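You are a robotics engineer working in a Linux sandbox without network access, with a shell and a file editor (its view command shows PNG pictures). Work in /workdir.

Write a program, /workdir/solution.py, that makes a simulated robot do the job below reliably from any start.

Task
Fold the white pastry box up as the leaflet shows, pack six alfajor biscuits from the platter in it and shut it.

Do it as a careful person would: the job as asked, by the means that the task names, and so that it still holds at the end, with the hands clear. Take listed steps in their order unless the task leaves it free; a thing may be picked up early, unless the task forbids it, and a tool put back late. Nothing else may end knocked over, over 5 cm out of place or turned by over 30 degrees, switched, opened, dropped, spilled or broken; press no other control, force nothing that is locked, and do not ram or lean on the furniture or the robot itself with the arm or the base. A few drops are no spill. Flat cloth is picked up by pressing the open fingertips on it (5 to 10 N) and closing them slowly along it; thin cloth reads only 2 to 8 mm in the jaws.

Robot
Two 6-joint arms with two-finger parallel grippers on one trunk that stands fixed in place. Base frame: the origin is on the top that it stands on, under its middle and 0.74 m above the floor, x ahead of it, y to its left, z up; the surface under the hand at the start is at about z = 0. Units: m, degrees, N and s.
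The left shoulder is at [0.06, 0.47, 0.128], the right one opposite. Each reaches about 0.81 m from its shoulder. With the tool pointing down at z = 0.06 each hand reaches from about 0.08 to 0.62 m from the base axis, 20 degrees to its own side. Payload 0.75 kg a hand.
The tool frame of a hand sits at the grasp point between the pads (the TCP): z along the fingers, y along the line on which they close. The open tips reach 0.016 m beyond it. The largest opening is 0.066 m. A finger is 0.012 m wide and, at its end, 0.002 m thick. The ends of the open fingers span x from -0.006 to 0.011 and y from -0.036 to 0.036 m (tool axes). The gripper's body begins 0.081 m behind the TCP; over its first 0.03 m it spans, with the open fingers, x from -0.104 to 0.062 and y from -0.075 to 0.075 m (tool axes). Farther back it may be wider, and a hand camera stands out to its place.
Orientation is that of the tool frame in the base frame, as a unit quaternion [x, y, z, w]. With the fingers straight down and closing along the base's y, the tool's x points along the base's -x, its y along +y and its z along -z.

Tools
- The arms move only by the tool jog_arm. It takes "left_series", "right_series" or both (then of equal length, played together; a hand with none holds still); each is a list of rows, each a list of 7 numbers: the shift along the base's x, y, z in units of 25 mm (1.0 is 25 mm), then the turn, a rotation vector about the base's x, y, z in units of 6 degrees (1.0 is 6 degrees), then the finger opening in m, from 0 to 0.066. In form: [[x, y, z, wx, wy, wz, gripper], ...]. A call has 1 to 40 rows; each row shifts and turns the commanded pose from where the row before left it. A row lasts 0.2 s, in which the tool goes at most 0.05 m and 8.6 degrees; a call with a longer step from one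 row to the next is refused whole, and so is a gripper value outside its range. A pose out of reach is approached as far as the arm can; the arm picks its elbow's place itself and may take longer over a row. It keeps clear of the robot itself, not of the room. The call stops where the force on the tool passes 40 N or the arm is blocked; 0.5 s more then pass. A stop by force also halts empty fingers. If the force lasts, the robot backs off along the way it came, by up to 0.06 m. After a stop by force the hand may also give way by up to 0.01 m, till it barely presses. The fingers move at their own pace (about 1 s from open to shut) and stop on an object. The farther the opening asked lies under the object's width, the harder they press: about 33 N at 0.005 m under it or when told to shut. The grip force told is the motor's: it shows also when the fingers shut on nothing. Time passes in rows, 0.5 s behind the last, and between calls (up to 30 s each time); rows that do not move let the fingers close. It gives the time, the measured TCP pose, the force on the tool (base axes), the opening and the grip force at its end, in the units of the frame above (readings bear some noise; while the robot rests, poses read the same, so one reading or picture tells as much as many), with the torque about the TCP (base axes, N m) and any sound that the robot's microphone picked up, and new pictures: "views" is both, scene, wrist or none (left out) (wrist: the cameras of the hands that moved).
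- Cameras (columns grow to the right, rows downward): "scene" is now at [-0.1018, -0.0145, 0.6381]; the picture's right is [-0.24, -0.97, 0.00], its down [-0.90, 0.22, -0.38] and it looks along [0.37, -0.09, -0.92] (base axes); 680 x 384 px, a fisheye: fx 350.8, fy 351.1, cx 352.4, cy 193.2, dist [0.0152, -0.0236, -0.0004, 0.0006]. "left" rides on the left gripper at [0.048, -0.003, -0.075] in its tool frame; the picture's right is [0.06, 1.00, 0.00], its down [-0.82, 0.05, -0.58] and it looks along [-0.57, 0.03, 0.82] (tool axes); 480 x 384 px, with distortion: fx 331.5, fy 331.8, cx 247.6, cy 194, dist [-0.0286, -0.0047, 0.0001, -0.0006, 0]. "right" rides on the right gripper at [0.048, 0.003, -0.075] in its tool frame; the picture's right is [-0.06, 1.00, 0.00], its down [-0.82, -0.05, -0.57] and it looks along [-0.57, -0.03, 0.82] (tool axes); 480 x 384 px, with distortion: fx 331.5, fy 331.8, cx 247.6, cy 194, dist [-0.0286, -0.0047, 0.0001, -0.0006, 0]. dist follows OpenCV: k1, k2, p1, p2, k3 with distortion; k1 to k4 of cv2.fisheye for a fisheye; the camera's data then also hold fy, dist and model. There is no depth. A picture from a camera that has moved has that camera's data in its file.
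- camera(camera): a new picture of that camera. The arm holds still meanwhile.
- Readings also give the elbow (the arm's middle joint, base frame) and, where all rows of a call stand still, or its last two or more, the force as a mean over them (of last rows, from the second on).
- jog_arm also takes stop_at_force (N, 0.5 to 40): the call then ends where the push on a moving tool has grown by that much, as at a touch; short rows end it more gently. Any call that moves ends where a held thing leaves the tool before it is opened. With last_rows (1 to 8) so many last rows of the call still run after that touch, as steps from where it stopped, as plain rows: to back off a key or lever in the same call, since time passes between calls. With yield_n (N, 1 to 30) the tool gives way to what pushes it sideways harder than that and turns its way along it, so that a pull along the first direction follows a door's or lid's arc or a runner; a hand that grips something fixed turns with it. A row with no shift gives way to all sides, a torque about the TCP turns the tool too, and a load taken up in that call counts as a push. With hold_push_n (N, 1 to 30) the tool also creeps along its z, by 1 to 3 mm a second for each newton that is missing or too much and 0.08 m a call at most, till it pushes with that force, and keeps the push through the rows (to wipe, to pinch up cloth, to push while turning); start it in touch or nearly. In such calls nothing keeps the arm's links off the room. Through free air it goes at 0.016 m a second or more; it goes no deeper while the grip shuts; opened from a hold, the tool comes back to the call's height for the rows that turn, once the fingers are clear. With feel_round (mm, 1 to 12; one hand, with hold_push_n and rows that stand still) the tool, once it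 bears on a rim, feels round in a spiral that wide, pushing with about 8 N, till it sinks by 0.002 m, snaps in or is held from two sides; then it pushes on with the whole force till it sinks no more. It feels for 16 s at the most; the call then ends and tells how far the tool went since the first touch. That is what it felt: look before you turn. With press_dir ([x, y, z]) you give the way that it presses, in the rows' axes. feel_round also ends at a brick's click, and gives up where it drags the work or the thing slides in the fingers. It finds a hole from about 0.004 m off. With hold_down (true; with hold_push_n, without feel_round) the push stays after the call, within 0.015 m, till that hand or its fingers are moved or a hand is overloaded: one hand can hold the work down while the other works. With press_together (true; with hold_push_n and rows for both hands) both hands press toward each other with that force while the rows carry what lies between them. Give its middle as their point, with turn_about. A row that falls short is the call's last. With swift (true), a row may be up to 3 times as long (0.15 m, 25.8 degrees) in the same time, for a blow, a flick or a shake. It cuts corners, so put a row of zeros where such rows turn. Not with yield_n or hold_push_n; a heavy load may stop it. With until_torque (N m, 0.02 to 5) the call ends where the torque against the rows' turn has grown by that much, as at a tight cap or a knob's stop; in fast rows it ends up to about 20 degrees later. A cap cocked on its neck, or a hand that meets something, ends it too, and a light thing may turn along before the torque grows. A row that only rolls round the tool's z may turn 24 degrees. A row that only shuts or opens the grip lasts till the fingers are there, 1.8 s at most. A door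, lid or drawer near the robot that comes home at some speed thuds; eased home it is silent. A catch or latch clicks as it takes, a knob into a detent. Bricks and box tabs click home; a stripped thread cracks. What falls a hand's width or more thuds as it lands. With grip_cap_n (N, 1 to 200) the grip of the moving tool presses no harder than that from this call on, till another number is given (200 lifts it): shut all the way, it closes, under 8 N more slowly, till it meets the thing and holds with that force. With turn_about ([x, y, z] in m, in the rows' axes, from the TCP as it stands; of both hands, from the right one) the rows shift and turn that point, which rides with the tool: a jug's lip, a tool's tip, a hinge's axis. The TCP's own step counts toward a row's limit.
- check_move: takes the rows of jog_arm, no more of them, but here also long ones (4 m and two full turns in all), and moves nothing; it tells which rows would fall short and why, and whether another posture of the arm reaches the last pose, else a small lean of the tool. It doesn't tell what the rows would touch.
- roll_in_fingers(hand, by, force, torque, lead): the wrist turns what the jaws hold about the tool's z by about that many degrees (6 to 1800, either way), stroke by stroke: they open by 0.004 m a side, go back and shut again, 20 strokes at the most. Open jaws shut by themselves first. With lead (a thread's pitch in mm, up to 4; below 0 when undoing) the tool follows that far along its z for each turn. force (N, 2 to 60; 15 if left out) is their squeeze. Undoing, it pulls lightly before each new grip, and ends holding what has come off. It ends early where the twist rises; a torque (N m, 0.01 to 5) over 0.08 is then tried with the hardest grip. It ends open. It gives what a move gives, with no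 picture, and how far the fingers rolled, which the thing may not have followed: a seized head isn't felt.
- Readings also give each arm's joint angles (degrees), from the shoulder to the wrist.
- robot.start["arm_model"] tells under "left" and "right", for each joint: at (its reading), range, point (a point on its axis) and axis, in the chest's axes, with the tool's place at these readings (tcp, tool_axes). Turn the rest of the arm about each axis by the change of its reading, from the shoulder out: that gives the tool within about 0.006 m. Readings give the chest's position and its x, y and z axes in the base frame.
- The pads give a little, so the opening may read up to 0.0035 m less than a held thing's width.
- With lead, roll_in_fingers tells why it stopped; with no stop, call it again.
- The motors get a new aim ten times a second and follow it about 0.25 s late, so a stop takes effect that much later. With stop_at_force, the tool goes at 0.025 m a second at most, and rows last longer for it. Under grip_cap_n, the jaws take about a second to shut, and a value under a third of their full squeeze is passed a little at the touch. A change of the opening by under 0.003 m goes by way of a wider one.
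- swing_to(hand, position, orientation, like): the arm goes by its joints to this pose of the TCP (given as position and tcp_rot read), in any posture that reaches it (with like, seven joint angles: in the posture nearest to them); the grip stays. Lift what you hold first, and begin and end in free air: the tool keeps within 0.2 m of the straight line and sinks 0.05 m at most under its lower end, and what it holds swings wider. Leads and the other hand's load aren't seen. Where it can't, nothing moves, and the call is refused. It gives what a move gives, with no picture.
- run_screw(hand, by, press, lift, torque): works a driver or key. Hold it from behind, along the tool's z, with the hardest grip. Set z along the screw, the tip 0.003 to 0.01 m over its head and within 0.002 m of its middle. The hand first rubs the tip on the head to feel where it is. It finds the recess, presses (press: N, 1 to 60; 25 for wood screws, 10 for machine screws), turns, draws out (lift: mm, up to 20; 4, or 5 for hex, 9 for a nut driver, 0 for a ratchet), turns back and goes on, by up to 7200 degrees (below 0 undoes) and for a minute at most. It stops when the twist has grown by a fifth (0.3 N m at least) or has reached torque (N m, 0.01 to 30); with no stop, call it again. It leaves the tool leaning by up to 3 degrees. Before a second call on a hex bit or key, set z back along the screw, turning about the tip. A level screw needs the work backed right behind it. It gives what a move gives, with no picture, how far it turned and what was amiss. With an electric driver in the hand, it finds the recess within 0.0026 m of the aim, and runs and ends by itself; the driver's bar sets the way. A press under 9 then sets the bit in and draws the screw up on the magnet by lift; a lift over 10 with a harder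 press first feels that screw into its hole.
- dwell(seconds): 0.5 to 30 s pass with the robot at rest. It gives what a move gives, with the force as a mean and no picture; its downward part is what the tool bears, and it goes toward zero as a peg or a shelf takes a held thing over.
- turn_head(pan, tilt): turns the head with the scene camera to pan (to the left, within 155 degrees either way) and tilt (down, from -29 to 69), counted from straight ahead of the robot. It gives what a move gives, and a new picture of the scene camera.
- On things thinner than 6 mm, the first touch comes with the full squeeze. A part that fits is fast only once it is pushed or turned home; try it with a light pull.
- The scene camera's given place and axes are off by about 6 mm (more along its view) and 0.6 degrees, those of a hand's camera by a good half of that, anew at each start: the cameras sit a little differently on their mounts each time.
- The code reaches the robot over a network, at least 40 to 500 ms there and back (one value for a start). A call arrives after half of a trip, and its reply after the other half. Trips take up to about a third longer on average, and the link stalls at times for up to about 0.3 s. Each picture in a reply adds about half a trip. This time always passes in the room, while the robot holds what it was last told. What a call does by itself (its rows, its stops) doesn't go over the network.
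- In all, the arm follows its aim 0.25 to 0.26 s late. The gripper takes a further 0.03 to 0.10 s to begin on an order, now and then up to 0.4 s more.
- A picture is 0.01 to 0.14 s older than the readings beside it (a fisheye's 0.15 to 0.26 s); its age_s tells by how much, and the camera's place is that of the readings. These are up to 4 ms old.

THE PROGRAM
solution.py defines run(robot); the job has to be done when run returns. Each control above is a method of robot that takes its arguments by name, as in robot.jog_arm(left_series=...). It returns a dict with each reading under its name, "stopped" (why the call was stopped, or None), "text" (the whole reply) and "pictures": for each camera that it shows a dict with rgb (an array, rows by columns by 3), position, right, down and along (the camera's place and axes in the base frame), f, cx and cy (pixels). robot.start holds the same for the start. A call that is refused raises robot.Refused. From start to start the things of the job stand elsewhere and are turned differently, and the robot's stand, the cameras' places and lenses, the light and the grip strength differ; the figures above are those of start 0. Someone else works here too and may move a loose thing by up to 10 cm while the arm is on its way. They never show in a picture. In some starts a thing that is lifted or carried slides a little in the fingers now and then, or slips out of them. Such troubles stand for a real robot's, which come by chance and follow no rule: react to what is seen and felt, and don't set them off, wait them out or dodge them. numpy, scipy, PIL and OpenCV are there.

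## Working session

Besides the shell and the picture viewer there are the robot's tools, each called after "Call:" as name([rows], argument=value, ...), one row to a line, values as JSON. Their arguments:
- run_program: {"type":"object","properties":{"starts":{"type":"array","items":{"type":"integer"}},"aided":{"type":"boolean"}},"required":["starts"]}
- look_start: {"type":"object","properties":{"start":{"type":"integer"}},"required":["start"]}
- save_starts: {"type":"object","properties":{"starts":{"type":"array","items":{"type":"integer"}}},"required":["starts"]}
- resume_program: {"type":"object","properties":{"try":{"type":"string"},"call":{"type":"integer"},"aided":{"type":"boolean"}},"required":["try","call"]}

Start 0 reads:
time: 0.0
left_position: [0.3217, 0.3581, 0.2574]
left_tcp_rot: [0.0, 1.0, 0.002, -0.003]
left_wrist_force: [0.0, 1.0, -1.1]
left_wrist_torque: [-0.01, 0.03, 0.02]
left_grip_width: 0.066
left_grip_force: 0.0
left_joint angles: [23.2, -13.6, 0.0, 99.1, 0.0, 95.0, 23.1]
left_elbow: [0.048, 0.4748, 0.4344]
right_position: [0.2902, -0.0018, 0.2223]
right_tcp_rot: [-0.001, 1.0, -0.006, -0.003]
right_wrist_force: [-0.2, -0.1, 0.3]
right_wrist_torque: [0.01, 0.03, -0.01]
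right_grip_width: 0.066
right_grip_force: 0.0
right_joint angles: [63.8, 42.4, 0.0, 25.6, 0.0, 112.8, 63.7]
right_elbow: [0.169, -0.249, 0.3092]
chest position: [0.0001, -0.0001, 0.1278]
chest axes: [[1.0, 0.0, 0.0], [0.0, 1.0, 0.0], [0.0, 0.0, 1.0]]
head pan, tilt: [-14.0, 67.4]
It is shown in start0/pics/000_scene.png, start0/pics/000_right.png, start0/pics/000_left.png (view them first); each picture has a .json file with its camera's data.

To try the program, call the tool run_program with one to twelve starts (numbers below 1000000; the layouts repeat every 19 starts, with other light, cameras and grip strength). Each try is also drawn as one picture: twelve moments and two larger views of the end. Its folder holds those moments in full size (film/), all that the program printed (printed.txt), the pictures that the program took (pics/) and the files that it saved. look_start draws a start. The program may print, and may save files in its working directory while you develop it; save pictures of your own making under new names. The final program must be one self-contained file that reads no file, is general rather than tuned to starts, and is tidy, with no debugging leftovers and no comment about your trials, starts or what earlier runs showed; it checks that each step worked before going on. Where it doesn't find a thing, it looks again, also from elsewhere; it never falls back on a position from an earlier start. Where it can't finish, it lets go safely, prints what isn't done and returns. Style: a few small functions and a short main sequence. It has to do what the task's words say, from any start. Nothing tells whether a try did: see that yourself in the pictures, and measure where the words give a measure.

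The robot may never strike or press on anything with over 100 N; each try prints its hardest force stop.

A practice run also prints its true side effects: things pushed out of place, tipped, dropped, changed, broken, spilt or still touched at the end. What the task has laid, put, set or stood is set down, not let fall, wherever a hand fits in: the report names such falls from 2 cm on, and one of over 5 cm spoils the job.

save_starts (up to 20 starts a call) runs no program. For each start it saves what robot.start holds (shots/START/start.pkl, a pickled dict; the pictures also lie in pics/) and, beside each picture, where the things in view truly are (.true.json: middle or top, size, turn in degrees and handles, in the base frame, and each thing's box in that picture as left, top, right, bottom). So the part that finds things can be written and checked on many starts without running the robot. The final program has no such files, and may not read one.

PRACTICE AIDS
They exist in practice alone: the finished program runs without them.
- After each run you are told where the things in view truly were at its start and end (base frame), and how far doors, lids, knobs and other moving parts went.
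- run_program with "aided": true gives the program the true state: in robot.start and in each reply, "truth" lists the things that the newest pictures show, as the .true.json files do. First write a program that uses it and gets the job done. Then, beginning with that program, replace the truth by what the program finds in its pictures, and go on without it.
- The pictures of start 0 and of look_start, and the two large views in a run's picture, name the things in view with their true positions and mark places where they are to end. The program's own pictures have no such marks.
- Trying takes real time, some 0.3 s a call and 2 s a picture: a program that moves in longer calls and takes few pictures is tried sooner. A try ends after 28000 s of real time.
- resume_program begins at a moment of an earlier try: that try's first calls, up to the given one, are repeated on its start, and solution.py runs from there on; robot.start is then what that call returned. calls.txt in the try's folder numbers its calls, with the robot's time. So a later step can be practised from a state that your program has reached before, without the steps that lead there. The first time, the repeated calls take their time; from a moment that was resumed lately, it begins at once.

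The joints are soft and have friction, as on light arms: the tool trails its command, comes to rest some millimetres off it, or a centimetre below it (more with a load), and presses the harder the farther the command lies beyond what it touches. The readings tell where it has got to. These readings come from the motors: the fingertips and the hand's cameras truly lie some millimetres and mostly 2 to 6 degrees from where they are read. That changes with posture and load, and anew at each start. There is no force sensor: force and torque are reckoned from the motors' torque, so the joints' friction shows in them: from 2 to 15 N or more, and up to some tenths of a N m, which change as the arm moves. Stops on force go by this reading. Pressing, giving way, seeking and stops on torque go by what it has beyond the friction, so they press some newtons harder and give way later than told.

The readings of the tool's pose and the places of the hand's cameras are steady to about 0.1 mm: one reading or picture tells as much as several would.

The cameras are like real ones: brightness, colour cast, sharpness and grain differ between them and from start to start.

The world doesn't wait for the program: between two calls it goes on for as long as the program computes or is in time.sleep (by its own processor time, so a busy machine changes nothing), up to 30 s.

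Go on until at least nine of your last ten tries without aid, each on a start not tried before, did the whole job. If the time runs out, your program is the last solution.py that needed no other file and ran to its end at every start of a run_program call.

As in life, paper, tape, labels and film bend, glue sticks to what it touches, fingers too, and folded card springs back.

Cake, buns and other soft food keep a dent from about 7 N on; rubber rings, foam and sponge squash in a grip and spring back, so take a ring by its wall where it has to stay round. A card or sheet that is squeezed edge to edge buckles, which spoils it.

```bash
cd /workdir; ls -laR . | head -50; for f in start0/pics/*.json; do echo $f; cat $f; echo; done; nproc; free -g
```

```text
.:
total 16
drwxr-xr-x  4 agent agent 4096 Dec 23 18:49 .
drwxr-xr-x 22 root  root  4096 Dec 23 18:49 ..
drwxr-xr-x  2 agent agent 4096 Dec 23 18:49 pics
drwxr-xr-x  3 agent agent 4096 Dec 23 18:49 start0

./pics:
total 8
drwxr-xr-x 2 agent agent 4096 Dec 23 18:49 .
drwxr-xr-x 4 agent agent 4096 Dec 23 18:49 ..

./start0:
total 12
drwxr-xr-x 3 agent agent 4096 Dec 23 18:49 .
drwxr-xr-x 4 agent agent 4096 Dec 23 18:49 ..
drwxr-xr-x 2 agent agent 4096 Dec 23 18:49 pics

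./start0/pics:
total 900
drwxr-xr-x 2 agent agent   4096 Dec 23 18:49 .
drwxr-xr-x 3 agent agent   4096 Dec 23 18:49 ..
-rw-r--r-- 1 agent agent    277 Jan  1  1970 000_left.json
-rw-r--r-- 1 agent agent 206938 Jan  1  1970 000_left.png
-rw-r--r-- 1 agent agent    280 Jan  1  1970 000_right.json
-rw-r--r-- 1 agent agent 259613 Jan  1  1970 000_right.png
-rw-r--r-- 1 agent agent    276 Jan  1  1970 000_scene.json
-rw-r--r-- 1 agent agent 429841 Jan  1  1970 000_scene.png
start0/pics/000_left.json
{"position": [0.275, 0.3549, 0.3317], "right": [-0.0578, 0.9984, 0.0053], "down": [0.8214, 0.0445, 0.5686], "along": [0.5674, 0.0373, -0.8226], "f": 331.5, "cx": 247.6, "cy": 194.0, "fy": 331.8, "dist": [-0.0286, -0.0047, 0.0001, -0.0006, 0], "model": "radial", "age_s": 0.038}
start0/pics/000_right.json
{"position": [0.2419, 0.0013, 0.2969], "right": [0.0593, 0.9982, -0.0114], "down": [0.8207, -0.0423, 0.5699], "along": [0.5683, -0.0432, -0.8217], "f": 331.5, "cx": 247.6, "cy": 194.0, "fy": 331.8, "dist": [-0.0286, -0.0047, 0.0001, -0.0006, 0], "model": "radial", "age_s": 0.041}
start0/pics/000_scene.json
{"position": [-0.1018, -0.0145, 0.6381], "right": [-0.2418, -0.9703, 0.0], "down": [-0.8957, 0.2232, -0.3845], "along": [0.373, -0.093, -0.9231], "f": 350.8, "cx": 352.4, "cy": 193.2, "fy": 351.1, "dist": [0.0152, -0.0236, -0.0004, 0.0006], "model": "fisheye", "age_s": 0.226}
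2
               total        used        free      shared  buff/cache   available
Mem:               3           0           3           0           0           3
Swap:              0           0           0
```

View /workdir/start0/pics/000_scene.png

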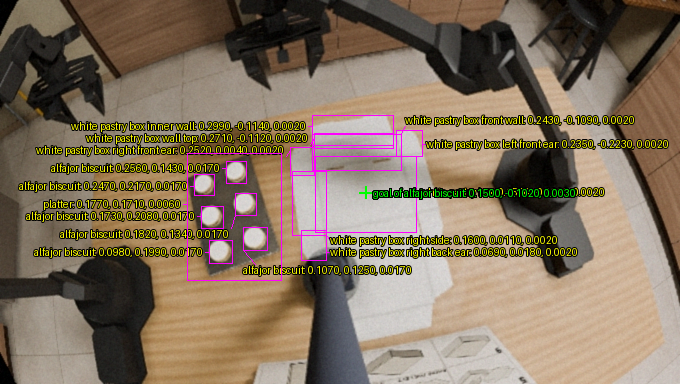

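View /workdir/start0/pics/000_right.png

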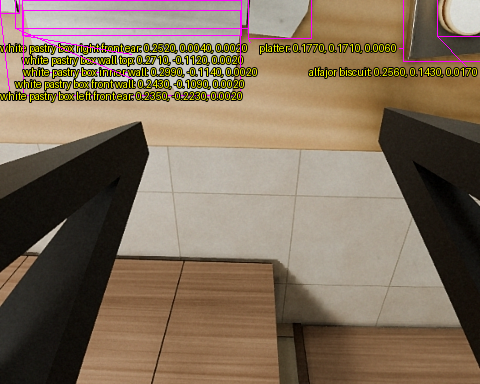

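View /workdir/start0/pics/000_left.png

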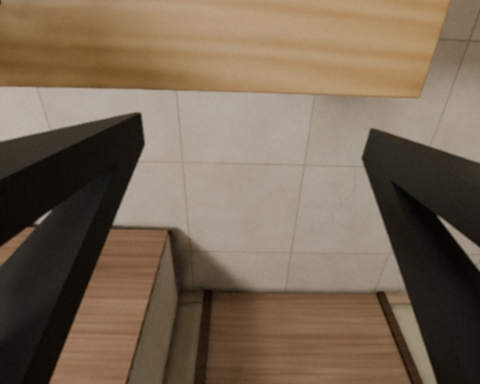

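Call:
save_starts(starts=[0,1,2,3,4,5,6,7,8,9,10,11,12,13,14,15,16,17,18])

```text
shots/0: start.pkl, pics/000_scene.true.json, pics/000_right.true.json, pics/000_left.true.json
shots/1: start.pkl, pics/000_scene.true.json, pics/000_right.true.json, pics/000_left.true.json
shots/2: start.pkl, pics/000_scene.true.json, pics/000_right.true.json, pics/000_left.true.json
shots/3: start.pkl, pics/000_scene.true.json, pics/000_right.true.json, pics/000_left.true.json
shots/4: start.pkl, pics/000_scene.true.json, pics/000_right.true.json, pics/000_left.true.json
shots/5: start.pkl, pics/000_scene.true.json, pics/000_right.true.json, pics/000_left.true.json
shots/6: start.pkl, pics/000_scene.true.json, pics/000_right.true.json, pics/000_left.true.json
shots/7: start.pkl, pics/000_scene.true.json, pics/000_right.true.json, pics/000_left.true.json
shots/8: start.pkl, pics/000_scene.true.json, pics/000_right.true.json, pics/000_left.true.json
shots/9: start.pkl, pics/000_scene.true.json, pics/000_right.true.json, pics/000_left.true.json
shots/10: start.pkl, pics/000_scene.true.json, pics/000_right.true.json, pics/000_left.true.json
shots/11: start.pkl, pics/000_scene.true.json, pics/000_right.true.json, pics/000_left.true.json
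shots/12: start.pkl, pics/000_scene.true.json, pics/000_right.true.json, pics/000_left.true.json
shots/13: start.pkl, pics/000_scene.true.json, pics/000_right.true.json, pics/000_left.true.json
shots/14: start.pkl, pics/000_scene.true.json, pics/000_right.true.json, pics/000_left.true.json
shots/15: start.pkl, pics/000_scene.true.json, pics/000_right.true.json, pics/000_left.true.json
shots/16: start.pkl, pics/000_scene.true.json, pics/000_right.true.json, pics/000_left.true.json
shots/17: start.pkl, pics/000_scene.true.json, pics/000_right.true.json, pics/000_left.true.json
shots/18: start.pkl, pics/000_scene.true.json, pics/000_right.true.json, pics/000_left.true.json
```

Call:
look_start(start=1)

```text
time: 0.0
left_position: [0.3093, 0.4024, 0.2572]
left_tcp_rot: [0.0, 1.0, 0.002, -0.004]
left_wrist_force: [0.3, 0.0, 0.5]
left_wrist_torque: [0.05, 0.0, -0.03]
left_grip_width: 0.0659
left_grip_force: 0.1
left_joint angles: [15.2, -18.5, 0.0, 103.6, 0.0, 95.4, 15.1]
left_elbow: [0.0219, 0.4799, 0.4309]
right_position: [0.3961, -0.4695, 0.2046]
right_tcp_rot: [-0.002, 1.0, -0.001, -0.005]
right_wrist_force: [-0.5, 0.2, -0.2]
right_wrist_torque: [-0.01, -0.01, -0.02]
right_grip_width: 0.0659
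right_grip_force: 0.0
right_joint angles: [0.1, -3.8, 0.0, 99.0, -0.1, 85.4, -0.2]
right_elbow: [0.0992, -0.47, 0.431]
chest position: [0.0001, 0.0001, 0.1281]
chest axes: [[1.0, 0.0, 0.0], [0.0, 1.0, 0.0], [0.0, 0.0, 1.0]]
head pan, tilt: [20.7, 68.8]
pictures: runs/002_start1/pics/000_scene.png, runs/002_start1/pics/000_right.png, runs/002_start1/pics/000_left.png
```

```bash
cd /workdir; cat shots/0/pics/000_scene.true.json | python3 -m json.tool | tr -d ' \n' | sed 's/},{/},\n{/g'; echo; python3 -c "
import pickle
d=pickle.load(open('shots/0/start.pkl','rb'))
for k,v in d.items():
    if k=='pictures':
        for c,p in v.items(): print(c,{a:(b if a!='rgb' else b.shape) for a,b in p.items()})
    else: print(k,v)
"; ls shots/0/pics; pip list 2>/dev/null
```

```text
{"time_s":0.0,"things":[{"name":"whitepastrybox","centre":[0.152,-0.103,0.002],"size":[0.178,0.133,0.003],"yaw":86.0,"tilt":0,"foot_top_z":[0.0,0.003],"box":[315,156,416,232]},
{"name":"alfajorbiscuit","centre":[0.182,0.134,0.017],"size":[0.041,0.041,0.018],"yaw":107.0,"tilt":0,"foot_top_z":[0.008,0.026],"box":[235,193,256,215]},
{"name":"whitepastryboxinside","top":[0.15,-0.102,0.003],"size":[0.151,0.096],"yaw":86.0},
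{"name":"alfajorbiscuit","centre":[0.098,0.199,0.017],"size":[0.041,0.041,0.018],"yaw":-103.0,"tilt":0,"foot_top_z":[0.008,0.026],"box":[209,240,232,263]},
{"name":"alfajorbiscuit","centre":[0.107,0.125,0.017],"size":[0.041,0.041,0.018],"yaw":-153.0,"tilt":0,"foot_top_z":[0.008,0.026],"box":[243,227,267,250]},
{"name":"alfajorbiscuit","centre":[0.247,0.217,0.017],"size":[0.041,0.041,0.018],"yaw":57.0,"tilt":0,"foot_top_z":[0.008,0.026],"box":[194,174,214,195]},
{"name":"alfajorbiscuit","centre":[0.256,0.143,0.017],"size":[0.041,0.041,0.018],"yaw":7.0,"tilt":0,"foot_top_z":[0.008,0.026],"box":[226,161,246,183]},
{"name":"alfajorbiscuit","centre":[0.173,0.208,0.017],"size":[0.041,0.041,0.018],"yaw":157.0,"tilt":0,"foot_top_z":[0.008,0.026],"box":[201,206,223,228]},
{"name":"whitepastryboxrightfrontear","centre":[0.252,0.004,0.002],"handles":[[0.275,-0.002,0.002]],"moves":"turns","axis":[-0.07,-1.0,0.0],"pivot":[0.223,0.007,0.002],"now":-0.0,"shut_open":[90.0,0.0],"box":[290,147,314,175]},
{"name":"whitepastryboxwalltop","centre":[0.271,-0.112,0.002],"moves":"turns","axis":[-0.07,-1.0,0.0],"pivot":[0.268,-0.111,0.002],"now":-0.0,"shut_open":[90.0,0.0],"box":[314,133,393,148]},
{"name":"whitepastryboxinnerwall","centre":[0.299,-0.114,0.002],"handles":[[0.316,-0.115,0.002]],"moves":"turns","axis":[-0.07,-1.0,0.0],"pivot":[0.275,-0.112,0.002],"now":-0.0,"shut_open":[90.0,0.0],"box":[312,115,393,145]},
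{"name":"whitepastryboxfrontwall","centre":[0.243,-0.109,0.002],"moves":"turns","axis":[-0.07,-1.0,0.0],"pivot":[0.218,-0.108,0.002],"now":-0.0,"shut_open":[90.0,0.0],"box":[312,134,401,170]},
{"name":"whitepastryboxrightside","centre":[0.16,0.011,0.002],"moves":"turns","axis":[1.0,-0.07,0.0],"pivot":[0.158,-0.014,0.002],"now":-0.0,"shut_open":[90.0,0.0],"box":[292,171,326,235]},
{"name":"platter","centre":[0.177,0.171,0.006],"size":[0.15,0.225,0.011],"yaw":97.0,"tilt":0,"foot_top_z":[0.0,0.011],"box":[187,153,281,280]},
{"name":"whitepastryboxleftfrontear","centre":[0.235,-0.223,0.002],"handles":[[0.259,-0.215,0.002]],"moves":"turns","axis":[-0.07,-1.0,0.0],"pivot":[0.206,-0.222,0.002],"now":-0.0,"shut_open":[90.0,0.0],"box":[396,130,422,156]},
{"name":"whitepastryboxrightbackear","centre":[0.069,0.018,0.002],"handles":[[0.047,0.015,0.002]],"moves":"turns","axis":[0.07,1.0,0.0],"pivot":[0.097,0.017,0.002],"now":0.0,"shut_open":[90.0,0.0],"box":[301,230,326,260]}]}
stopped None
text time: 0.0
left_position: [0.3217, 0.3581, 0.2574]
left_tcp_rot: [0.0, 1.0, 0.002, -0.003]
left_wrist_force: [0.0, 1.0, -1.1]
left_wrist_torque: [-0.01, 0.03, 0.02]
left_grip_width: 0.066
left_grip_force: 0.0
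left_joint angles: [23.2, -13.6, 0.0, 99.1, 0.0, 95.0, 23.1]
left_elbow: [0.048, 0.4748, 0.4344]
right_position: [0.2902, -0.0018, 0.2223]
right_tcp_rot: [-0.001, 1.0, -0.006, -0.003]
right_wrist_force: [-0.2, -0.1, 0.3]
right_wrist_torque: [0.01, 0.03, -0.01]
right_grip_width: 0.066
right_grip_force: 0.0
right_joint angles: [63.8, 42.4, 0.0, 25.6, 0.0, 112.8, 63.7]
right_elbow: [0.169, -0.249, 0.3092]
chest position: [0.0001, -0.0001, 0.1278]
chest axes: [[1.0, 0.0, 0.0], [0.0, 1.0, 0.0], [0.0, 0.0, 1.0]]
head pan, tilt: [-14.0, 67.4]
time 0.0
left_position [0.3217, 0.3581, 0.2574]
left_tcp_rot [0.0, 1.0, 0.002, -0.003]
left_wrist_force [0.0, 1.0, -1.1]
left_wrist_torque [-0.01, 0.03, 0.02]
left_grip_width 0.066
left_grip_force 0.0
left_joint angles [23.2, -13.6, 0.0, 99.1, 0.0, 95.0, 23.1]
left_elbow [0.048, 0.4748, 0.4344]
right_position [0.2902, -0.0018, 0.2223]
right_tcp_rot [-0.001, 1.0, -0.006, -0.003]
right_wrist_force [-0.2, -0.1, 0.3]
right_wrist_torque [0.01, 0.03, -0.01]
right_grip_width 0.066
right_grip_force 0.0
right_joint angles [63.8, 42.4, 0.0, 25.6, 0.0, 112.8, 63.7]
right_elbow [0.169, -0.249, 0.3092]
chest position [0.0001, -0.0001, 0.1278]
chest axes [[1.0, 0.0, 0.0], [0.0, 1.0, 0.0], [0.0, 0.0, 1.0]]
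head pan, tilt [-14.0, 67.4]
scene {'position': array([-0.1018, -0.0145,  0.6381]), 'right': array([-0.2418, -0.9703,  0.    ]), 'down': array([-0.8957,  0.2232, -0.3845]), 'along': array([ 0.373 , -0.093 , -0.9231]), 'f': 350.8, 'cx': 352.4, 'cy': 193.2, 'fy': 351.1, 'dist': array([ 0.0152, -0.0236, -0.0004,  0.0006]), 'model': 'fisheye', 'age_s': 0.226, 'rgb': (384, 680, 3)}
right {'position': array([0.2419, 0.0013, 0.2969]), 'right': array([ 0.0593,  0.9982, -0.0114]), 'down': array([ 0.8207, -0.0423,  0.5699]), 'along': array([ 0.5683, -0.0432, -0.8217]), 'f': 331.5, 'cx': 247.6, 'cy': 194.0, 'fy': 331.8, 'dist': array([-0.0286, -0.0047,  0.0001, -0.0006,  0.    ]), 'model': 'radial', 'age_s': 0.041, 'rgb': (384, 480, 3)}
left {'position': array([0.275 , 0.3549, 0.3317]), 'right': array([-0.0578,  0.9984,  0.0053]), 'down': array([0.8214, 0.0445, 0.5686]), 'along': array([ 0.5674,  0.0373, -0.8226]), 'f': 331.5, 'cx': 247.6, 'cy': 194.0, 'fy': 331.8, 'dist': array([-0.0286, -0.0047,  0.0001, -0.0006,  0.    ]), 'model': 'radial', 'age_s': 0.038, 'rgb': (384, 480, 3)}
arm_model {'left': {'at': [23.19, -13.61, 0.0, 99.13, -0.03, 94.98, 23.09], 'range': [[-175.0, 175.0], [-104.0, 70.0], [0.0, 0.0], [2.0, 178.0], [-175.0, 175.0], [-105.0, 126.0], [-175.0, 175.0]], 'point': [[0.06, 0.47, -0.048], [0.06, 0.47, 0.0], [0.06, 0.47, 0.0], [0.0483, 0.475, 0.3056], [0.2316, 0.3965, 0.3213], [0.3232, 0.3573, 0.3291], [0.3224, 0.3577, 0.2243]], 'axis': [[0.0, 0.0, -1.0], [0.3937, 0.9192, 0.0], [0.0, 0.0, 0.0], [0.3937, 0.9192, 0.0], [-0.9164, 0.3925, -0.0782], [0.3937, 0.9192, 0.0006], [0.0078, -0.0039, 1.0]], 'slides': [False, False, False, False, False, False, False], 'tcp': [0.3217, 0.358, 0.1293], 'tool_axes': [[-1.0, 0.0009, 0.007], [0.0009, 1.0, 0.0039], [-0.007, 0.0039, -1.0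]]}, 'right': {'at': [63.81, 42.38, 0.0, 25.55, 0.02, 112.84, 63.69], 'range': [[-175.0, 175.0], [-104.0, 70.0], [0.0, 0.0], [2.0, 178.0], [-175.0, 175.0], [-105.0, 126.0], [-175.0, 175.0]], 'point': [[0.06, -0.47, -0.048], [0.06, -0.47, 0.0], [0.06, -0.47, 0.0], [0.1687, -0.2491, 0.1815], [0.2505, -0.0827, 0.2566], [0.2914, 0.0004, 0.2942], [0.2907, -0.0008, 0.1894]], 'axis': [[0.0, 0.0, 1.0], [-0.8973, 0.4413, 0.0], [0.0, 0.0, 0.0], [-0.8973, 0.4413, 0.0], [0.409, 0.8316, 0.3756], [-0.8974, 0.4412, 0.0003], [-0.0062, -0.012, -0.9999]], 'slides': [False, False, False, False, False, False, False], 'tcp': [0.2902, -0.002, 0.0944], 'tool_axes': [[-1.0, -0.0014, 0.0055], [-0.0015, 0.9999, -0.012], [-0.0054, -0.012, -0.9999]]}}
000_left.json
000_left.png
000_left.true.json
000_right.json
000_right.png
000_right.true.json
000_scene.json
000_scene.png
000_scene.true.json
```

View /workdir/runs/002_start1/pics/000_scene.png

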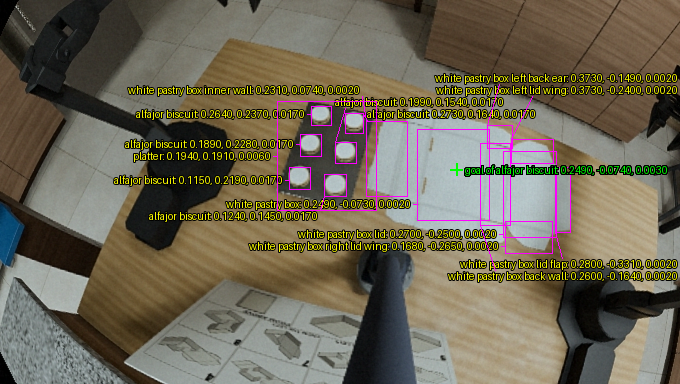

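```bash
cd /workdir; mkdir -p dev view; cat > dev/sheet.py <<'E'
import pickle, numpy as np, cv2, json
ims=[]
for s in range(19):
    d=pickle.load(open(f'shots/{s}/start.pkl','rb'))
    im=d['pictures']['scene']['rgb'][:,:,::-1].copy()
    cv2.putText(im,str(s),(10,30),0,1,(0,0,255),2)
    ims.append(im)
    t=json.load(open(f'shots/{s}/pics/000_scene.true.json'))['things']
    b=[x for x in t if x['name']=='white pastry box']
    p=[x for x in t if x['name']=='platter']
    lid=[x for x in t if x['name'].endswith('front wall') or x['name'].endswith('back wall')]
    n=len([x for x in t if 'alfajor' in x['name']])
    print(s,[(x['centre'],x['size'],x['yaw']) for x in b],[(x['centre'],x['size'],x['yaw']) for x in p],[(x['name'][17:],x['centre']) for x in lid],n,d['head pan, tilt'],np.round(d['pictures']['scene']['position'],3))
ims.append(ims[0]*0)
for k in range(0,20,6):
    g=ims[k:k+6]
    while len(g)<6: g.append(ims[0]*0)
    cv2.imwrite(f'view/sheet{k}.png',np.vstack([np.hstack(g[i:i+2]) for i in (0,2,4)]))
E
python3 dev/sheet.py; python3 -c "import cv2,scipy,numpy;print(cv2.__version__,scipy.__version__,numpy.__version__)"; python3 -c "import mujoco"; python3 -c "import matplotlib"; python3 --version
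```

```text
0 [([0.152, -0.103, 0.002], [0.178, 0.133, 0.003], 86.0)] [([0.177, 0.171, 0.006], [0.15, 0.225, 0.011], 97.0)] [('front wall', [0.243, -0.109, 0.002])] 6 [-14.0, 67.4] [-0.102 -0.014  0.638]
1 [([0.249, -0.073, 0.002], [0.178, 0.133, 0.003], -173.0)] [([0.194, 0.191, 0.006], [0.15, 0.225, 0.011], 97.0)] [('back wall', [0.26, -0.164, 0.002])] 6 [20.7, 68.8] [-0.106  0.02   0.637]
2 [([0.185, -0.05, 0.002], [0.178, 0.133, 0.003], 99.0)] [([0.232, 0.188, 0.006], [0.15, 0.225, 0.011], 95.0)] [] 6 [-11.2, 59.0] [-0.091 -0.014  0.648]
3 [([0.153, -0.173, 0.002], [0.178, 0.133, 0.003], 161.0)] [([0.175, 0.164, 0.006], [0.15, 0.225, 0.011], 102.0)] [('front wall', [0.183, -0.086, 0.002])] 6 [4.0, 57.6] [-0.088  0.005  0.649]
4 [([0.165, -0.12, 0.002], [0.178, 0.133, 0.003], 79.0)] [([0.166, 0.173, 0.006], [0.15, 0.225, 0.011], 81.0)] [('front wall', [0.255, -0.137, 0.002])] 6 [-6.3, 68.8] [-0.102 -0.006  0.637]
5 [([0.212, -0.137, 0.002], [0.178, 0.133, 0.003], 97.0)] [([0.172, 0.163, 0.006], [0.15, 0.225, 0.011], 66.0)] [('front wall', [0.303, -0.126, 0.002]), ('back wall', [0.12, -0.148, 0.002])] 6 [-29.5, 62.7] [-0.102 -0.033  0.643]
6 [([0.26, -0.06, 0.002], [0.178, 0.133, 0.003], 117.0)] [([0.188, 0.194, 0.006], [0.15, 0.225, 0.011], 88.0)] [] 6 [-16.3, 68.8] [-0.104 -0.016  0.637]
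7 [([0.213, -0.088, 0.002], [0.178, 0.133, 0.003], 65.0)] [([0.19, 0.223, 0.006], [0.15, 0.225, 0.011], 88.0)] [('front wall', [0.296, -0.127, 0.002])] 6 [26.5, 68.8] [-0.108  0.026  0.637]
8 [([0.231, -0.151, 0.002], [0.178, 0.133, 0.003], -145.0)] [([0.204, 0.219, 0.006], [0.15, 0.225, 0.011], 83.0)] [('front wall', [0.178, -0.076, 0.002]), ('back wall', [0.285, -0.226, 0.002])] 6 [-8.6, 54.2] [-0.084 -0.012  0.654]
9 [([0.181, -0.048, 0.002], [0.178, 0.133, 0.003], 80.0)] [([0.191, 0.234, 0.006], [0.15, 0.225, 0.011], 91.0)] [] 6 [25.1, 68.8] [-0.107  0.024  0.637]
10 [([0.191, -0.166, 0.002], [0.178, 0.133, 0.003], -180.0)] [([0.174, 0.17, 0.006], [0.15, 0.225, 0.011], 80.0)] [('front wall', [0.19, -0.074, 0.002])] 6 [32.1, 65.8] [-0.107  0.033  0.64 ]
11 [([0.253, -0.105, 0.002], [0.178, 0.133, 0.003], 147.0)] [([0.205, 0.228, 0.006], [0.15, 0.225, 0.011], 83.0)] [('back wall', [0.203, -0.182, 0.002])] 6 [27.6, 68.5] [-0.108  0.027  0.637]
12 [([0.25, -0.077, 0.002], [0.178, 0.133, 0.003], 174.0)] [([0.22, 0.206, 0.006], [0.15, 0.225, 0.011], 96.0)] [('back wall', [0.241, -0.168, 0.002])] 6 [23.6, 68.8] [-0.107  0.023  0.637]
13 [([0.158, 0.119, 0.002], [0.178, 0.133, 0.003], -115.0)] [] [('back wall', [0.241, 0.08, 0.002])] 6 [23.9, 55.5] [-0.092  0.03   0.652]
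14 [([0.176, -0.175, 0.002], [0.178, 0.133, 0.003], 174.0)] [([0.147, 0.148, 0.006], [0.15, 0.225, 0.011], 83.0)] [('front wall', [0.186, -0.084, 0.002]), ('back wall', [0.166, -0.266, 0.002])] 6 [-34.3, 68.8] [-0.112 -0.033  0.637]
15 [([0.237, -0.077, 0.002], [0.178, 0.133, 0.003], -177.0)] [([0.214, 0.236, 0.006], [0.15, 0.225, 0.011], 85.0)] [('back wall', [0.241, -0.169, 0.002])] 6 [41.2, 68.8] [-0.116  0.038  0.637]
16 [([0.237, -0.117, 0.002], [0.178, 0.133, 0.003], 83.0)] [([0.266, 0.138, 0.006], [0.15, 0.225, 0.011], 88.0)] [('front wall', [0.328, -0.128, 0.002])] 6 [34.4, 57.6] [-0.1    0.041  0.65 ]
17 [([0.284, -0.103, 0.002], [0.178, 0.133, 0.003], 66.0)] [] [('front wall', [0.368, -0.141, 0.002]), ('back wall', [0.2, -0.065, 0.002])] 6 [-3.0, 67.0] [-0.1   -0.003  0.638]
18 [([0.145, 0.112, 0.002], [0.178, 0.133, 0.003], -91.0)] [([0.144, -0.165, 0.006], [0.15, 0.225, 0.011], -97.0)] [('back wall', [0.237, 0.11, 0.002])] 6 [-5.5, 68.8] [-0.101 -0.006  0.634]
4.12.0 1.16.1 2.3.5
Python 3.13.15Traceback (most recent call last):
  File "<string>", line 1, in <module>
    import matplotlib
ModuleNotFoundError: No module named 'matplotlib'
```

View /workdir/view/sheet0.png

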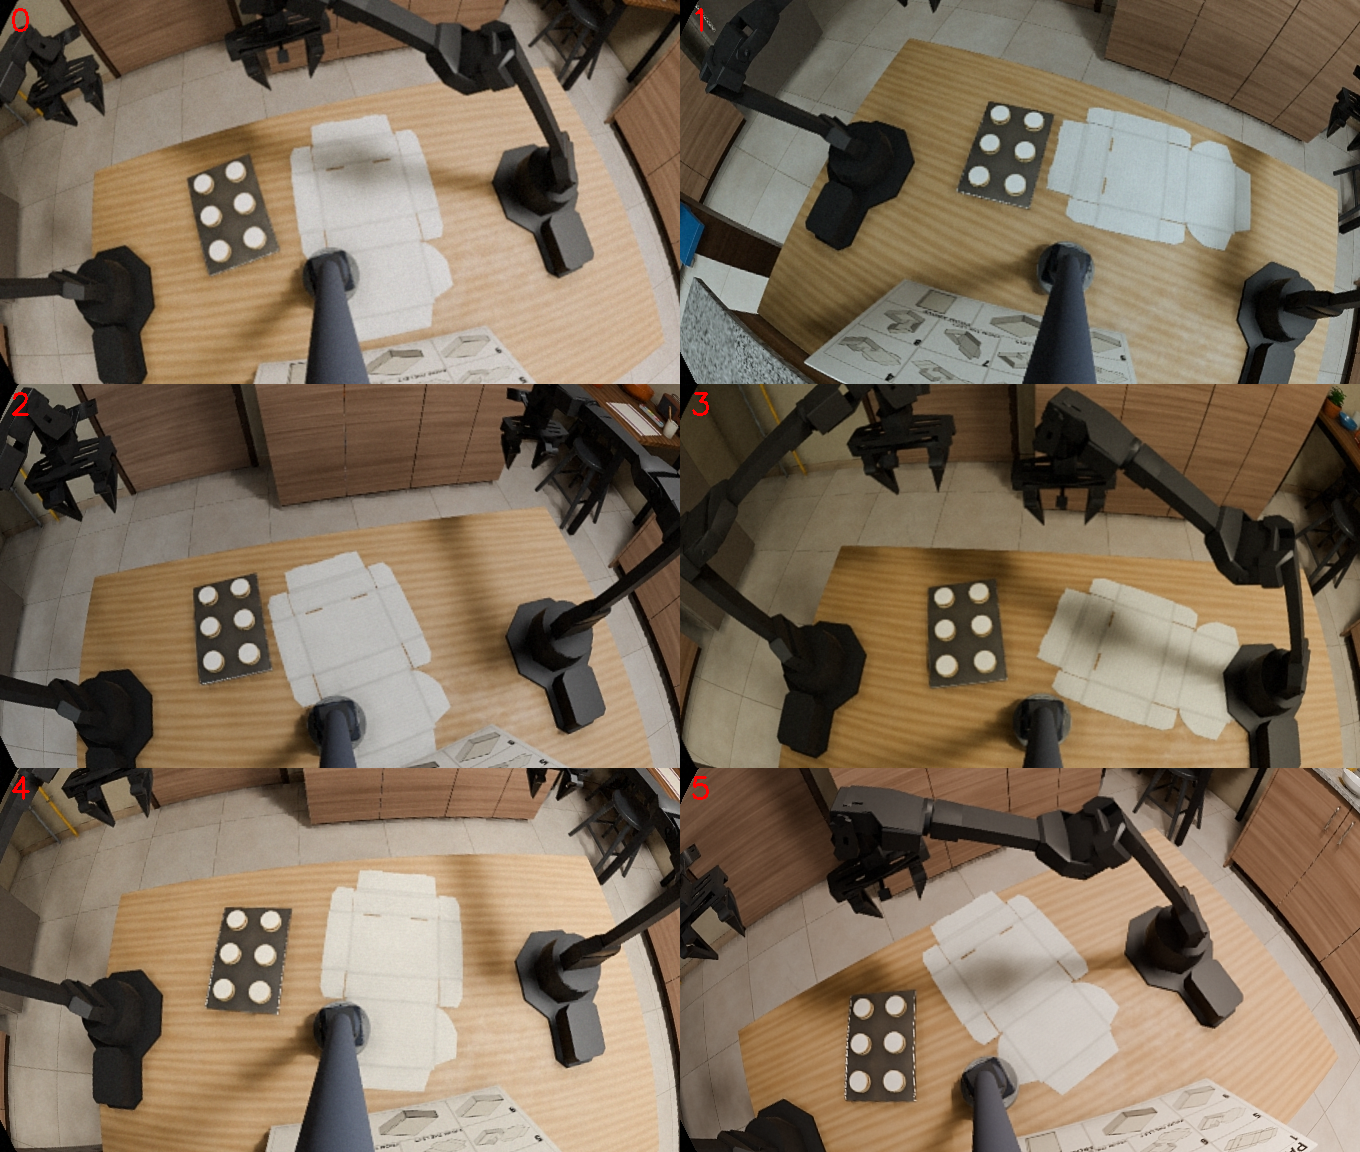

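View /workdir/view/sheet6.png

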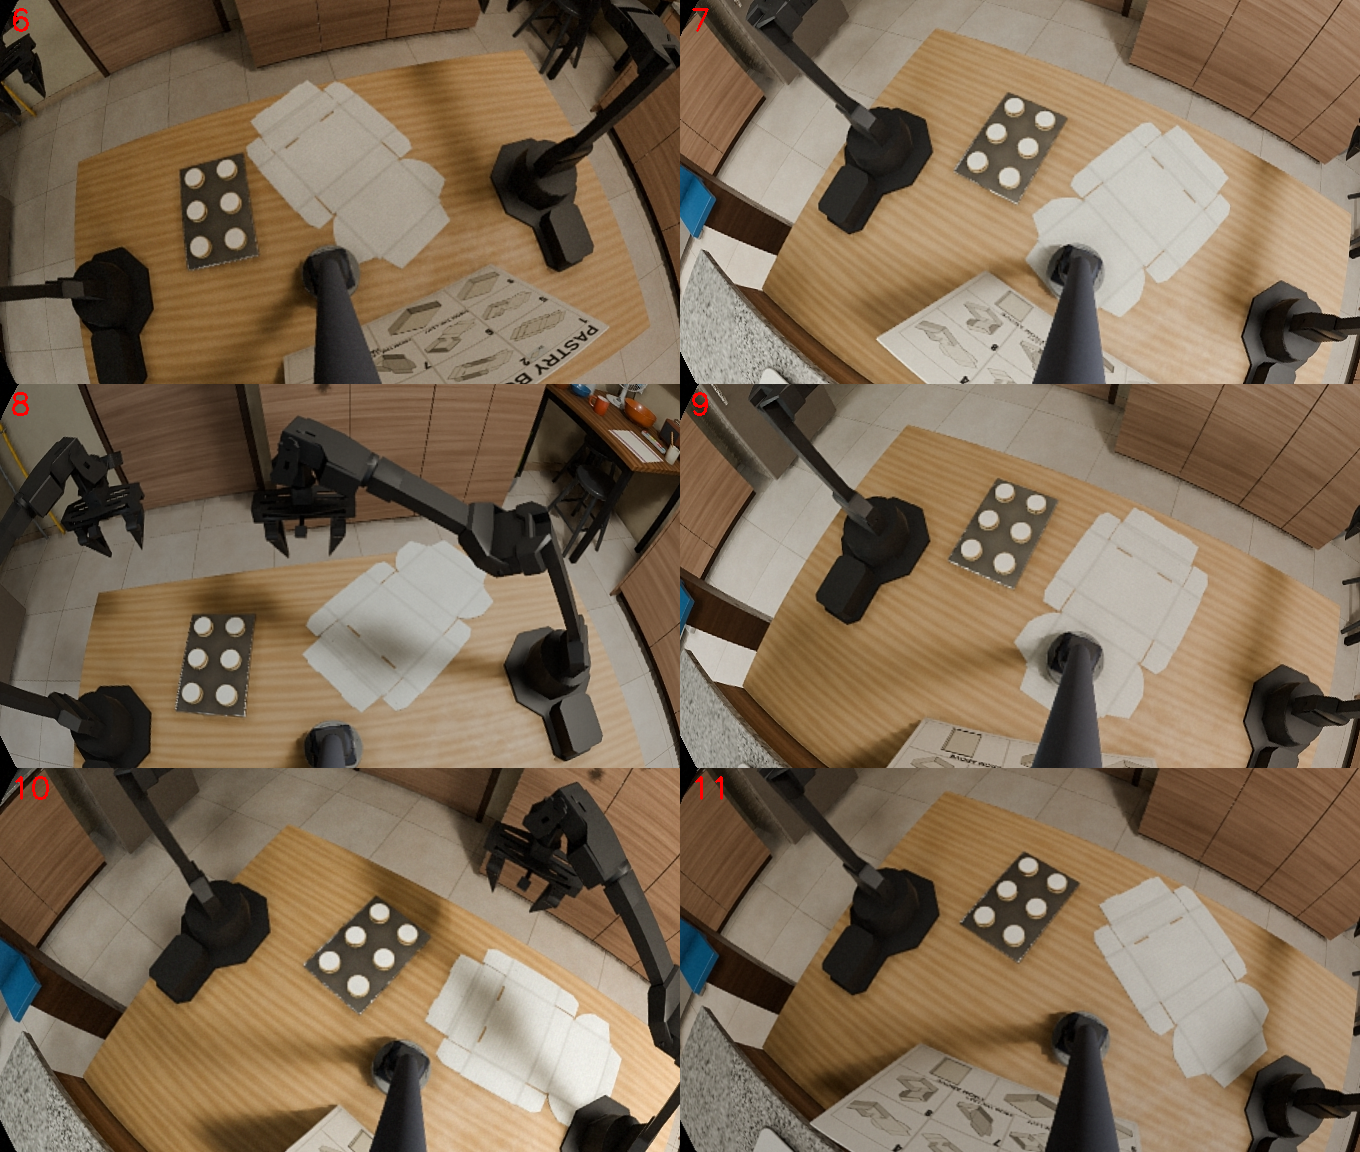

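View /workdir/view/sheet12.png

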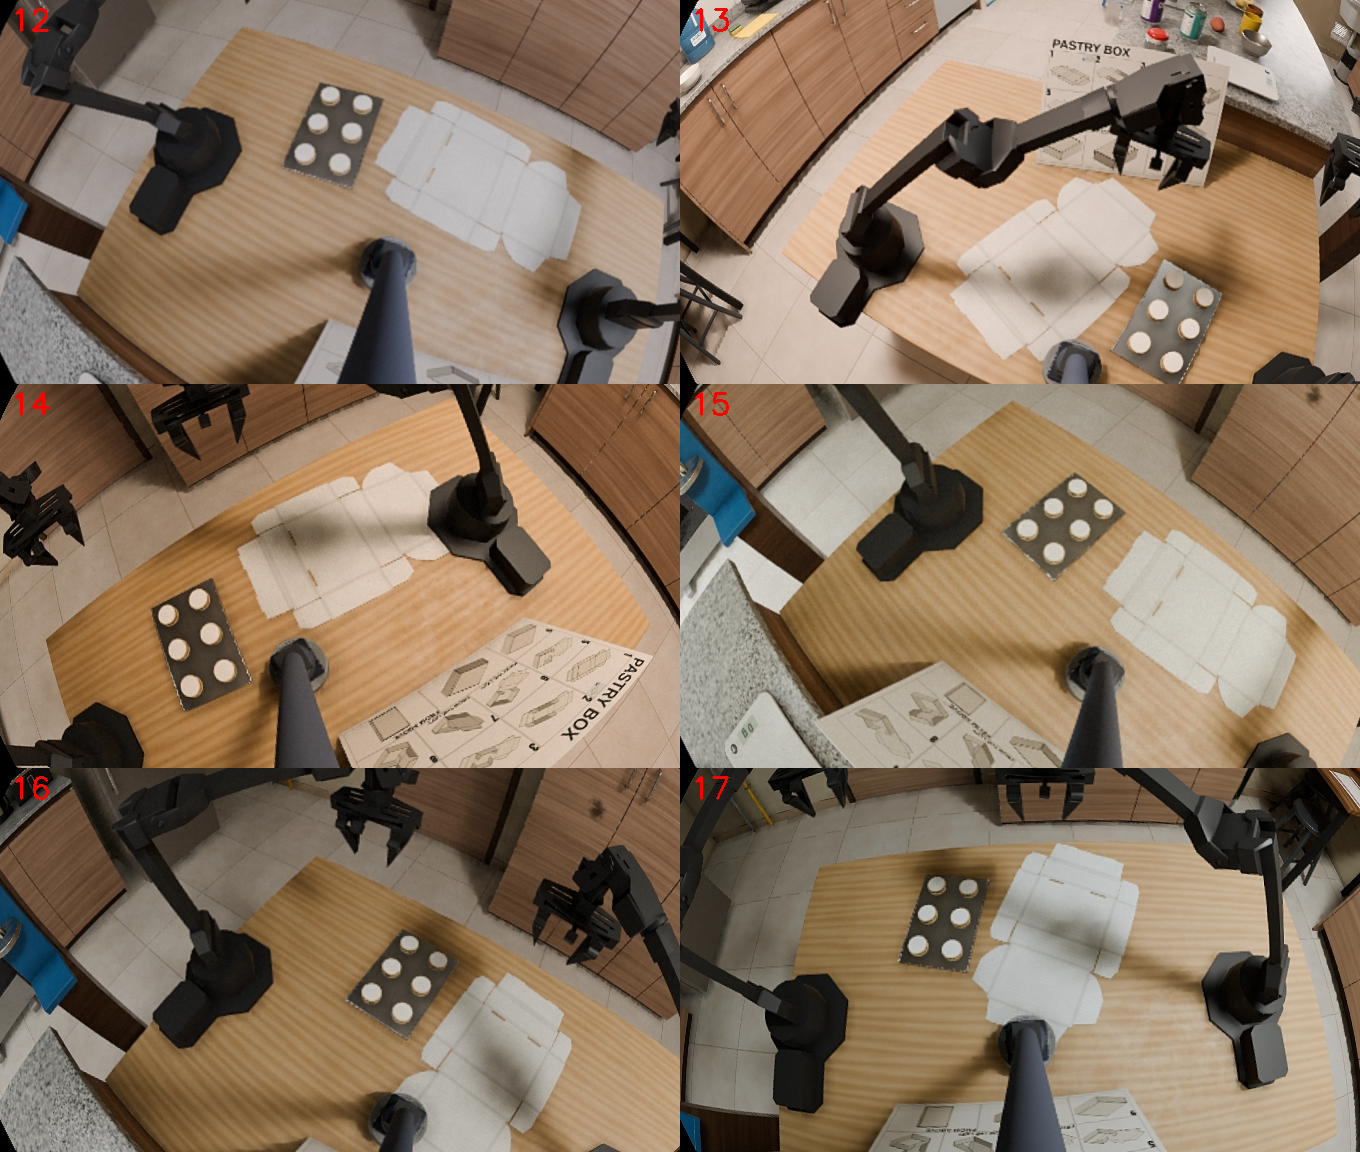

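```bash
cd /workdir; python3 -c "
import importlib.metadata as m
for d in m.distributions(): print(d.metadata['Name'], d.version)"
```

```text
opencv-python-headless 4.12.0.88
PyOpenGL 3.1.10
scipy 1.16.1
pillow 12.3.0
fsspec 2024.12.0
numpy 2.3.5
absl-py 2.2.2
glfw 2.10.0
mujoco 3.10.0
etils 1.12.0
typing_extensions 4.15.0
importlib_resources 6.4.4
zipp 3.21.0
```

```bash
cd /workdir; python3 - <<'E'
import pickle, numpy as np, cv2, json
d=pickle.load(open('shots/18/start.pkl','rb'))
cv2.imwrite('view/s18.png',cv2.resize(d['pictures']['scene']['rgb'][:,:,::-1],None,fx=2,fy=2,interpolation=cv2.INTER_CUBIC))
print(d['text'])
names={}
for s in range(19):
    for c in ('scene','left','right'):
        t=json.load(open(f'shots/{s}/pics/000_{c}.true.json'))['things']
        for x in t:
            names.setdefault(x['name'],[]).append((s,x))
for n,v in names.items(): print(n,len(v),v[-1])
E
```

```text
time: 0.0
left_position: [0.2906, -0.0042, 0.2204]
left_tcp_rot: [0.001, 1.0, 0.008, -0.003]
left_wrist_force: [1.2, -2.0, -0.2]
left_wrist_torque: [0.2, 0.08, 0.05]
left_grip_width: 0.0659
left_grip_force: 0.1
left_joint angles: [64.1, 49.2, 0.0, 12.8, 0.0, 119.0, 64.0]
left_elbow: [0.1761, 0.231, 0.279]
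right_position: [0.3386, -0.4621, 0.3487]
right_tcp_rot: [-0.001, 1.0, 0.001, -0.003]
right_wrist_force: [0.5, -0.1, 0.3]
right_wrist_torque: [-0.03, 0.02, 0.01]
right_grip_width: 0.0659
right_grip_force: 0.0
right_joint angles: [1.6, -10.7, 0.0, 78.3, 0.1, 112.8, 1.5]
right_elbow: [0.0631, -0.4701, 0.434]
chest position: [0.0, 0.0001, 0.128]
chest axes: [[1.0, -0.0004, 0.0], [0.0004, 1.0, 0.0], [0.0, 0.0, 1.0]]
head pan, tilt: [-5.5, 68.8]
white pastry box 57 (18, {'name': 'white pastry box', 'centre': [0.145, 0.112, 0.002], 'size': [0.178, 0.133, 0.003], 'yaw': -91.0, 'tilt': 0, 'foot_top_z': [0.0, 0.003]})
alfajor biscuit 342 (18, {'name': 'alfajor biscuit', 'centre': [0.065, -0.192, 0.017], 'size': [0.041, 0.041, 0.018], 'yaw': -137.0, 'tilt': 0, 'foot_top_z': [0.008, 0.026]})
white pastry box inside 57 (18, {'name': 'white pastry box inside', 'top': [0.147, 0.112, 0.003], 'size': [0.151, 0.096], 'yaw': -91.0})
white pastry box right front ear 21 (17, {'name': 'white pastry box right front ear', 'centre': [0.415, -0.037, 0.002], 'handles': [[0.434, -0.05, 0.002]], 'moves': 'turns', 'axis': [-0.41, -0.91, 0.0], 'pivot': [0.389, -0.024, 0.002], 'now': -0.0, 'shut_open': [90.0, 0.0], 'box': [231, 79, 297, 148]})
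white pastry box wall top 30 (17, {'name': 'white pastry box wall top', 'centre': [0.393, -0.152, 0.002], 'moves': 'turns', 'axis': [-0.41, -0.91, 0.0], 'pivot': [0.39, -0.151, 0.002], 'now': -0.0, 'shut_open': [90.0, 0.0], 'box': [38, 69, 226, 136]})
white pastry box inner wall 39 (17, {'name': 'white pastry box inner wall', 'centre': [0.419, -0.164, 0.002], 'handles': [[0.434, -0.171, 0.002]], 'moves': 'turns', 'axis': [-0.41, -0.91, 0.0], 'pivot': [0.396, -0.154, 0.002], 'now': -0.0, 'shut_open': [90.0, 0.0], 'box': [38, 76, 224, 175]})
white pastry box front wall 30 (17, {'name': 'white pastry box front wall', 'centre': [0.368, -0.141, 0.002], 'moves': 'turns', 'axis': [-0.41, -0.91, 0.0], 'pivot': [0.345, -0.13, 0.002], 'now': -0.0, 'shut_open': [90.0, 0.0], 'box': [33, 6, 246, 132]})
white pastry box right side 24 (18, {'name': 'white pastry box right side', 'centre': [0.142, -0.002, 0.002], 'moves': 'turns', 'axis': [-1.0, 0.03, 0.0], 'pivot': [0.143, 0.023, 0.002], 'now': -0.0, 'shut_open': [90.0, 0.0]})
platter 51 (18, {'name': 'platter', 'centre': [0.144, -0.165, 0.006], 'size': [0.15, 0.225, 0.011], 'yaw': -97.0, 'tilt': 0, 'foot_top_z': [0.0, 0.011]})
white pastry box left front ear 36 (16, {'name': 'white pastry box left front ear', 'centre': [0.315, -0.241, 0.002], 'handles': [[0.339, -0.234, 0.002]], 'moves': 'turns', 'axis': [-0.12, -0.99, 0.0], 'pivot': [0.286, -0.238, 0.002], 'now': -0.0, 'shut_open': [90.0, 0.0], 'box': [18, -6, 90, 56]})
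white pastry box right back ear 15 (18, {'name': 'white pastry box right back ear', 'centre': [0.233, -0.004, 0.002], 'handles': [[0.255, 0.0, 0.002]], 'moves': 'turns', 'axis': [-0.03, -1.0, 0.0], 'pivot': [0.205, -0.004, 0.002], 'now': 0.0, 'shut_open': [90.0, 0.0]})
white pastry box lid flap 18 (18, {'name': 'white pastry box lid flap', 'centre': [0.405, 0.106, 0.002], 'handles': [[0.418, 0.105, 0.002]], 'moves': 'turns', 'axis': [-0.03, -1.0, 0.0], 'pivot': [0.384, 0.106, 0.002], 'now': 0.0, 'shut_open': [90.0, 0.0]})
white pastry box left lid wing 18 (15, {'name': 'white pastry box left lid wing', 'centre': [0.348, -0.254, 0.002], 'handles': [[0.364, -0.265, 0.002]], 'moves': 'turns', 'axis': [0.04, -1.0, 0.0], 'pivot': [0.33, -0.252, 0.002], 'now': 0.0, 'shut_open': [90.0, 0.0]})
white pastry box lid 18 (18, {'name': 'white pastry box lid', 'centre': [0.323, 0.108, 0.002], 'moves': 'turns', 'axis': [-0.03, -1.0, 0.0], 'pivot': [0.262, 0.109, 0.002], 'now': -0.0, 'shut_open': [90.0, 0.0]})
white pastry box right lid wing 15 (18, {'name': 'white pastry box right lid wing', 'centre': [0.324, 0.005, 0.002], 'handles': [[0.335, -0.011, 0.002]], 'moves': 'turns', 'axis': [-1.0, 0.03, 0.0], 'pivot': [0.321, 0.023, 0.002], 'now': 0.0, 'shut_open': [90.0, 0.0]})
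white pastry box left back ear 27 (15, {'name': 'white pastry box left back ear', 'centre': [0.355, -0.164, 0.002], 'handles': [[0.346, -0.185, 0.002]], 'moves': 'turns', 'axis': [-1.0, -0.04, 0.0], 'pivot': [0.355, -0.135, 0.002], 'now': 0.0, 'shut_open': [90.0, 0.0]})
white pastry box back wall 30 (18, {'name': 'white pastry box back wall', 'centre': [0.237, 0.11, 0.002], 'moves': 'turns', 'axis': [-0.03, -1.0, 0.0], 'pivot': [0.212, 0.111, 0.002], 'now': -0.0, 'shut_open': [90.0, 0.0]})
white pastry box left side 39 (17, {'name': 'white pastry box left side', 'centre': [0.237, -0.207, 0.002], 'moves': 'turns', 'axis': [-0.91, 0.41, 0.0], 'pivot': [0.247, -0.184, 0.002], 'now': -0.0, 'shut_open': [90.0, 0.0], 'box': [12, -5, 37, 5]})
pastry box leaflet 3 (18, {'name': 'pastry box leaflet', 'centre': [0.552, -0.037, 0.133], 'size': [0.42, 0.193, 0.265], 'yaw': -81.0, 'tilt': 0, 'foot_top_z': [0.0, 0.265], 'box': [428, 133, 497, 275]})
```

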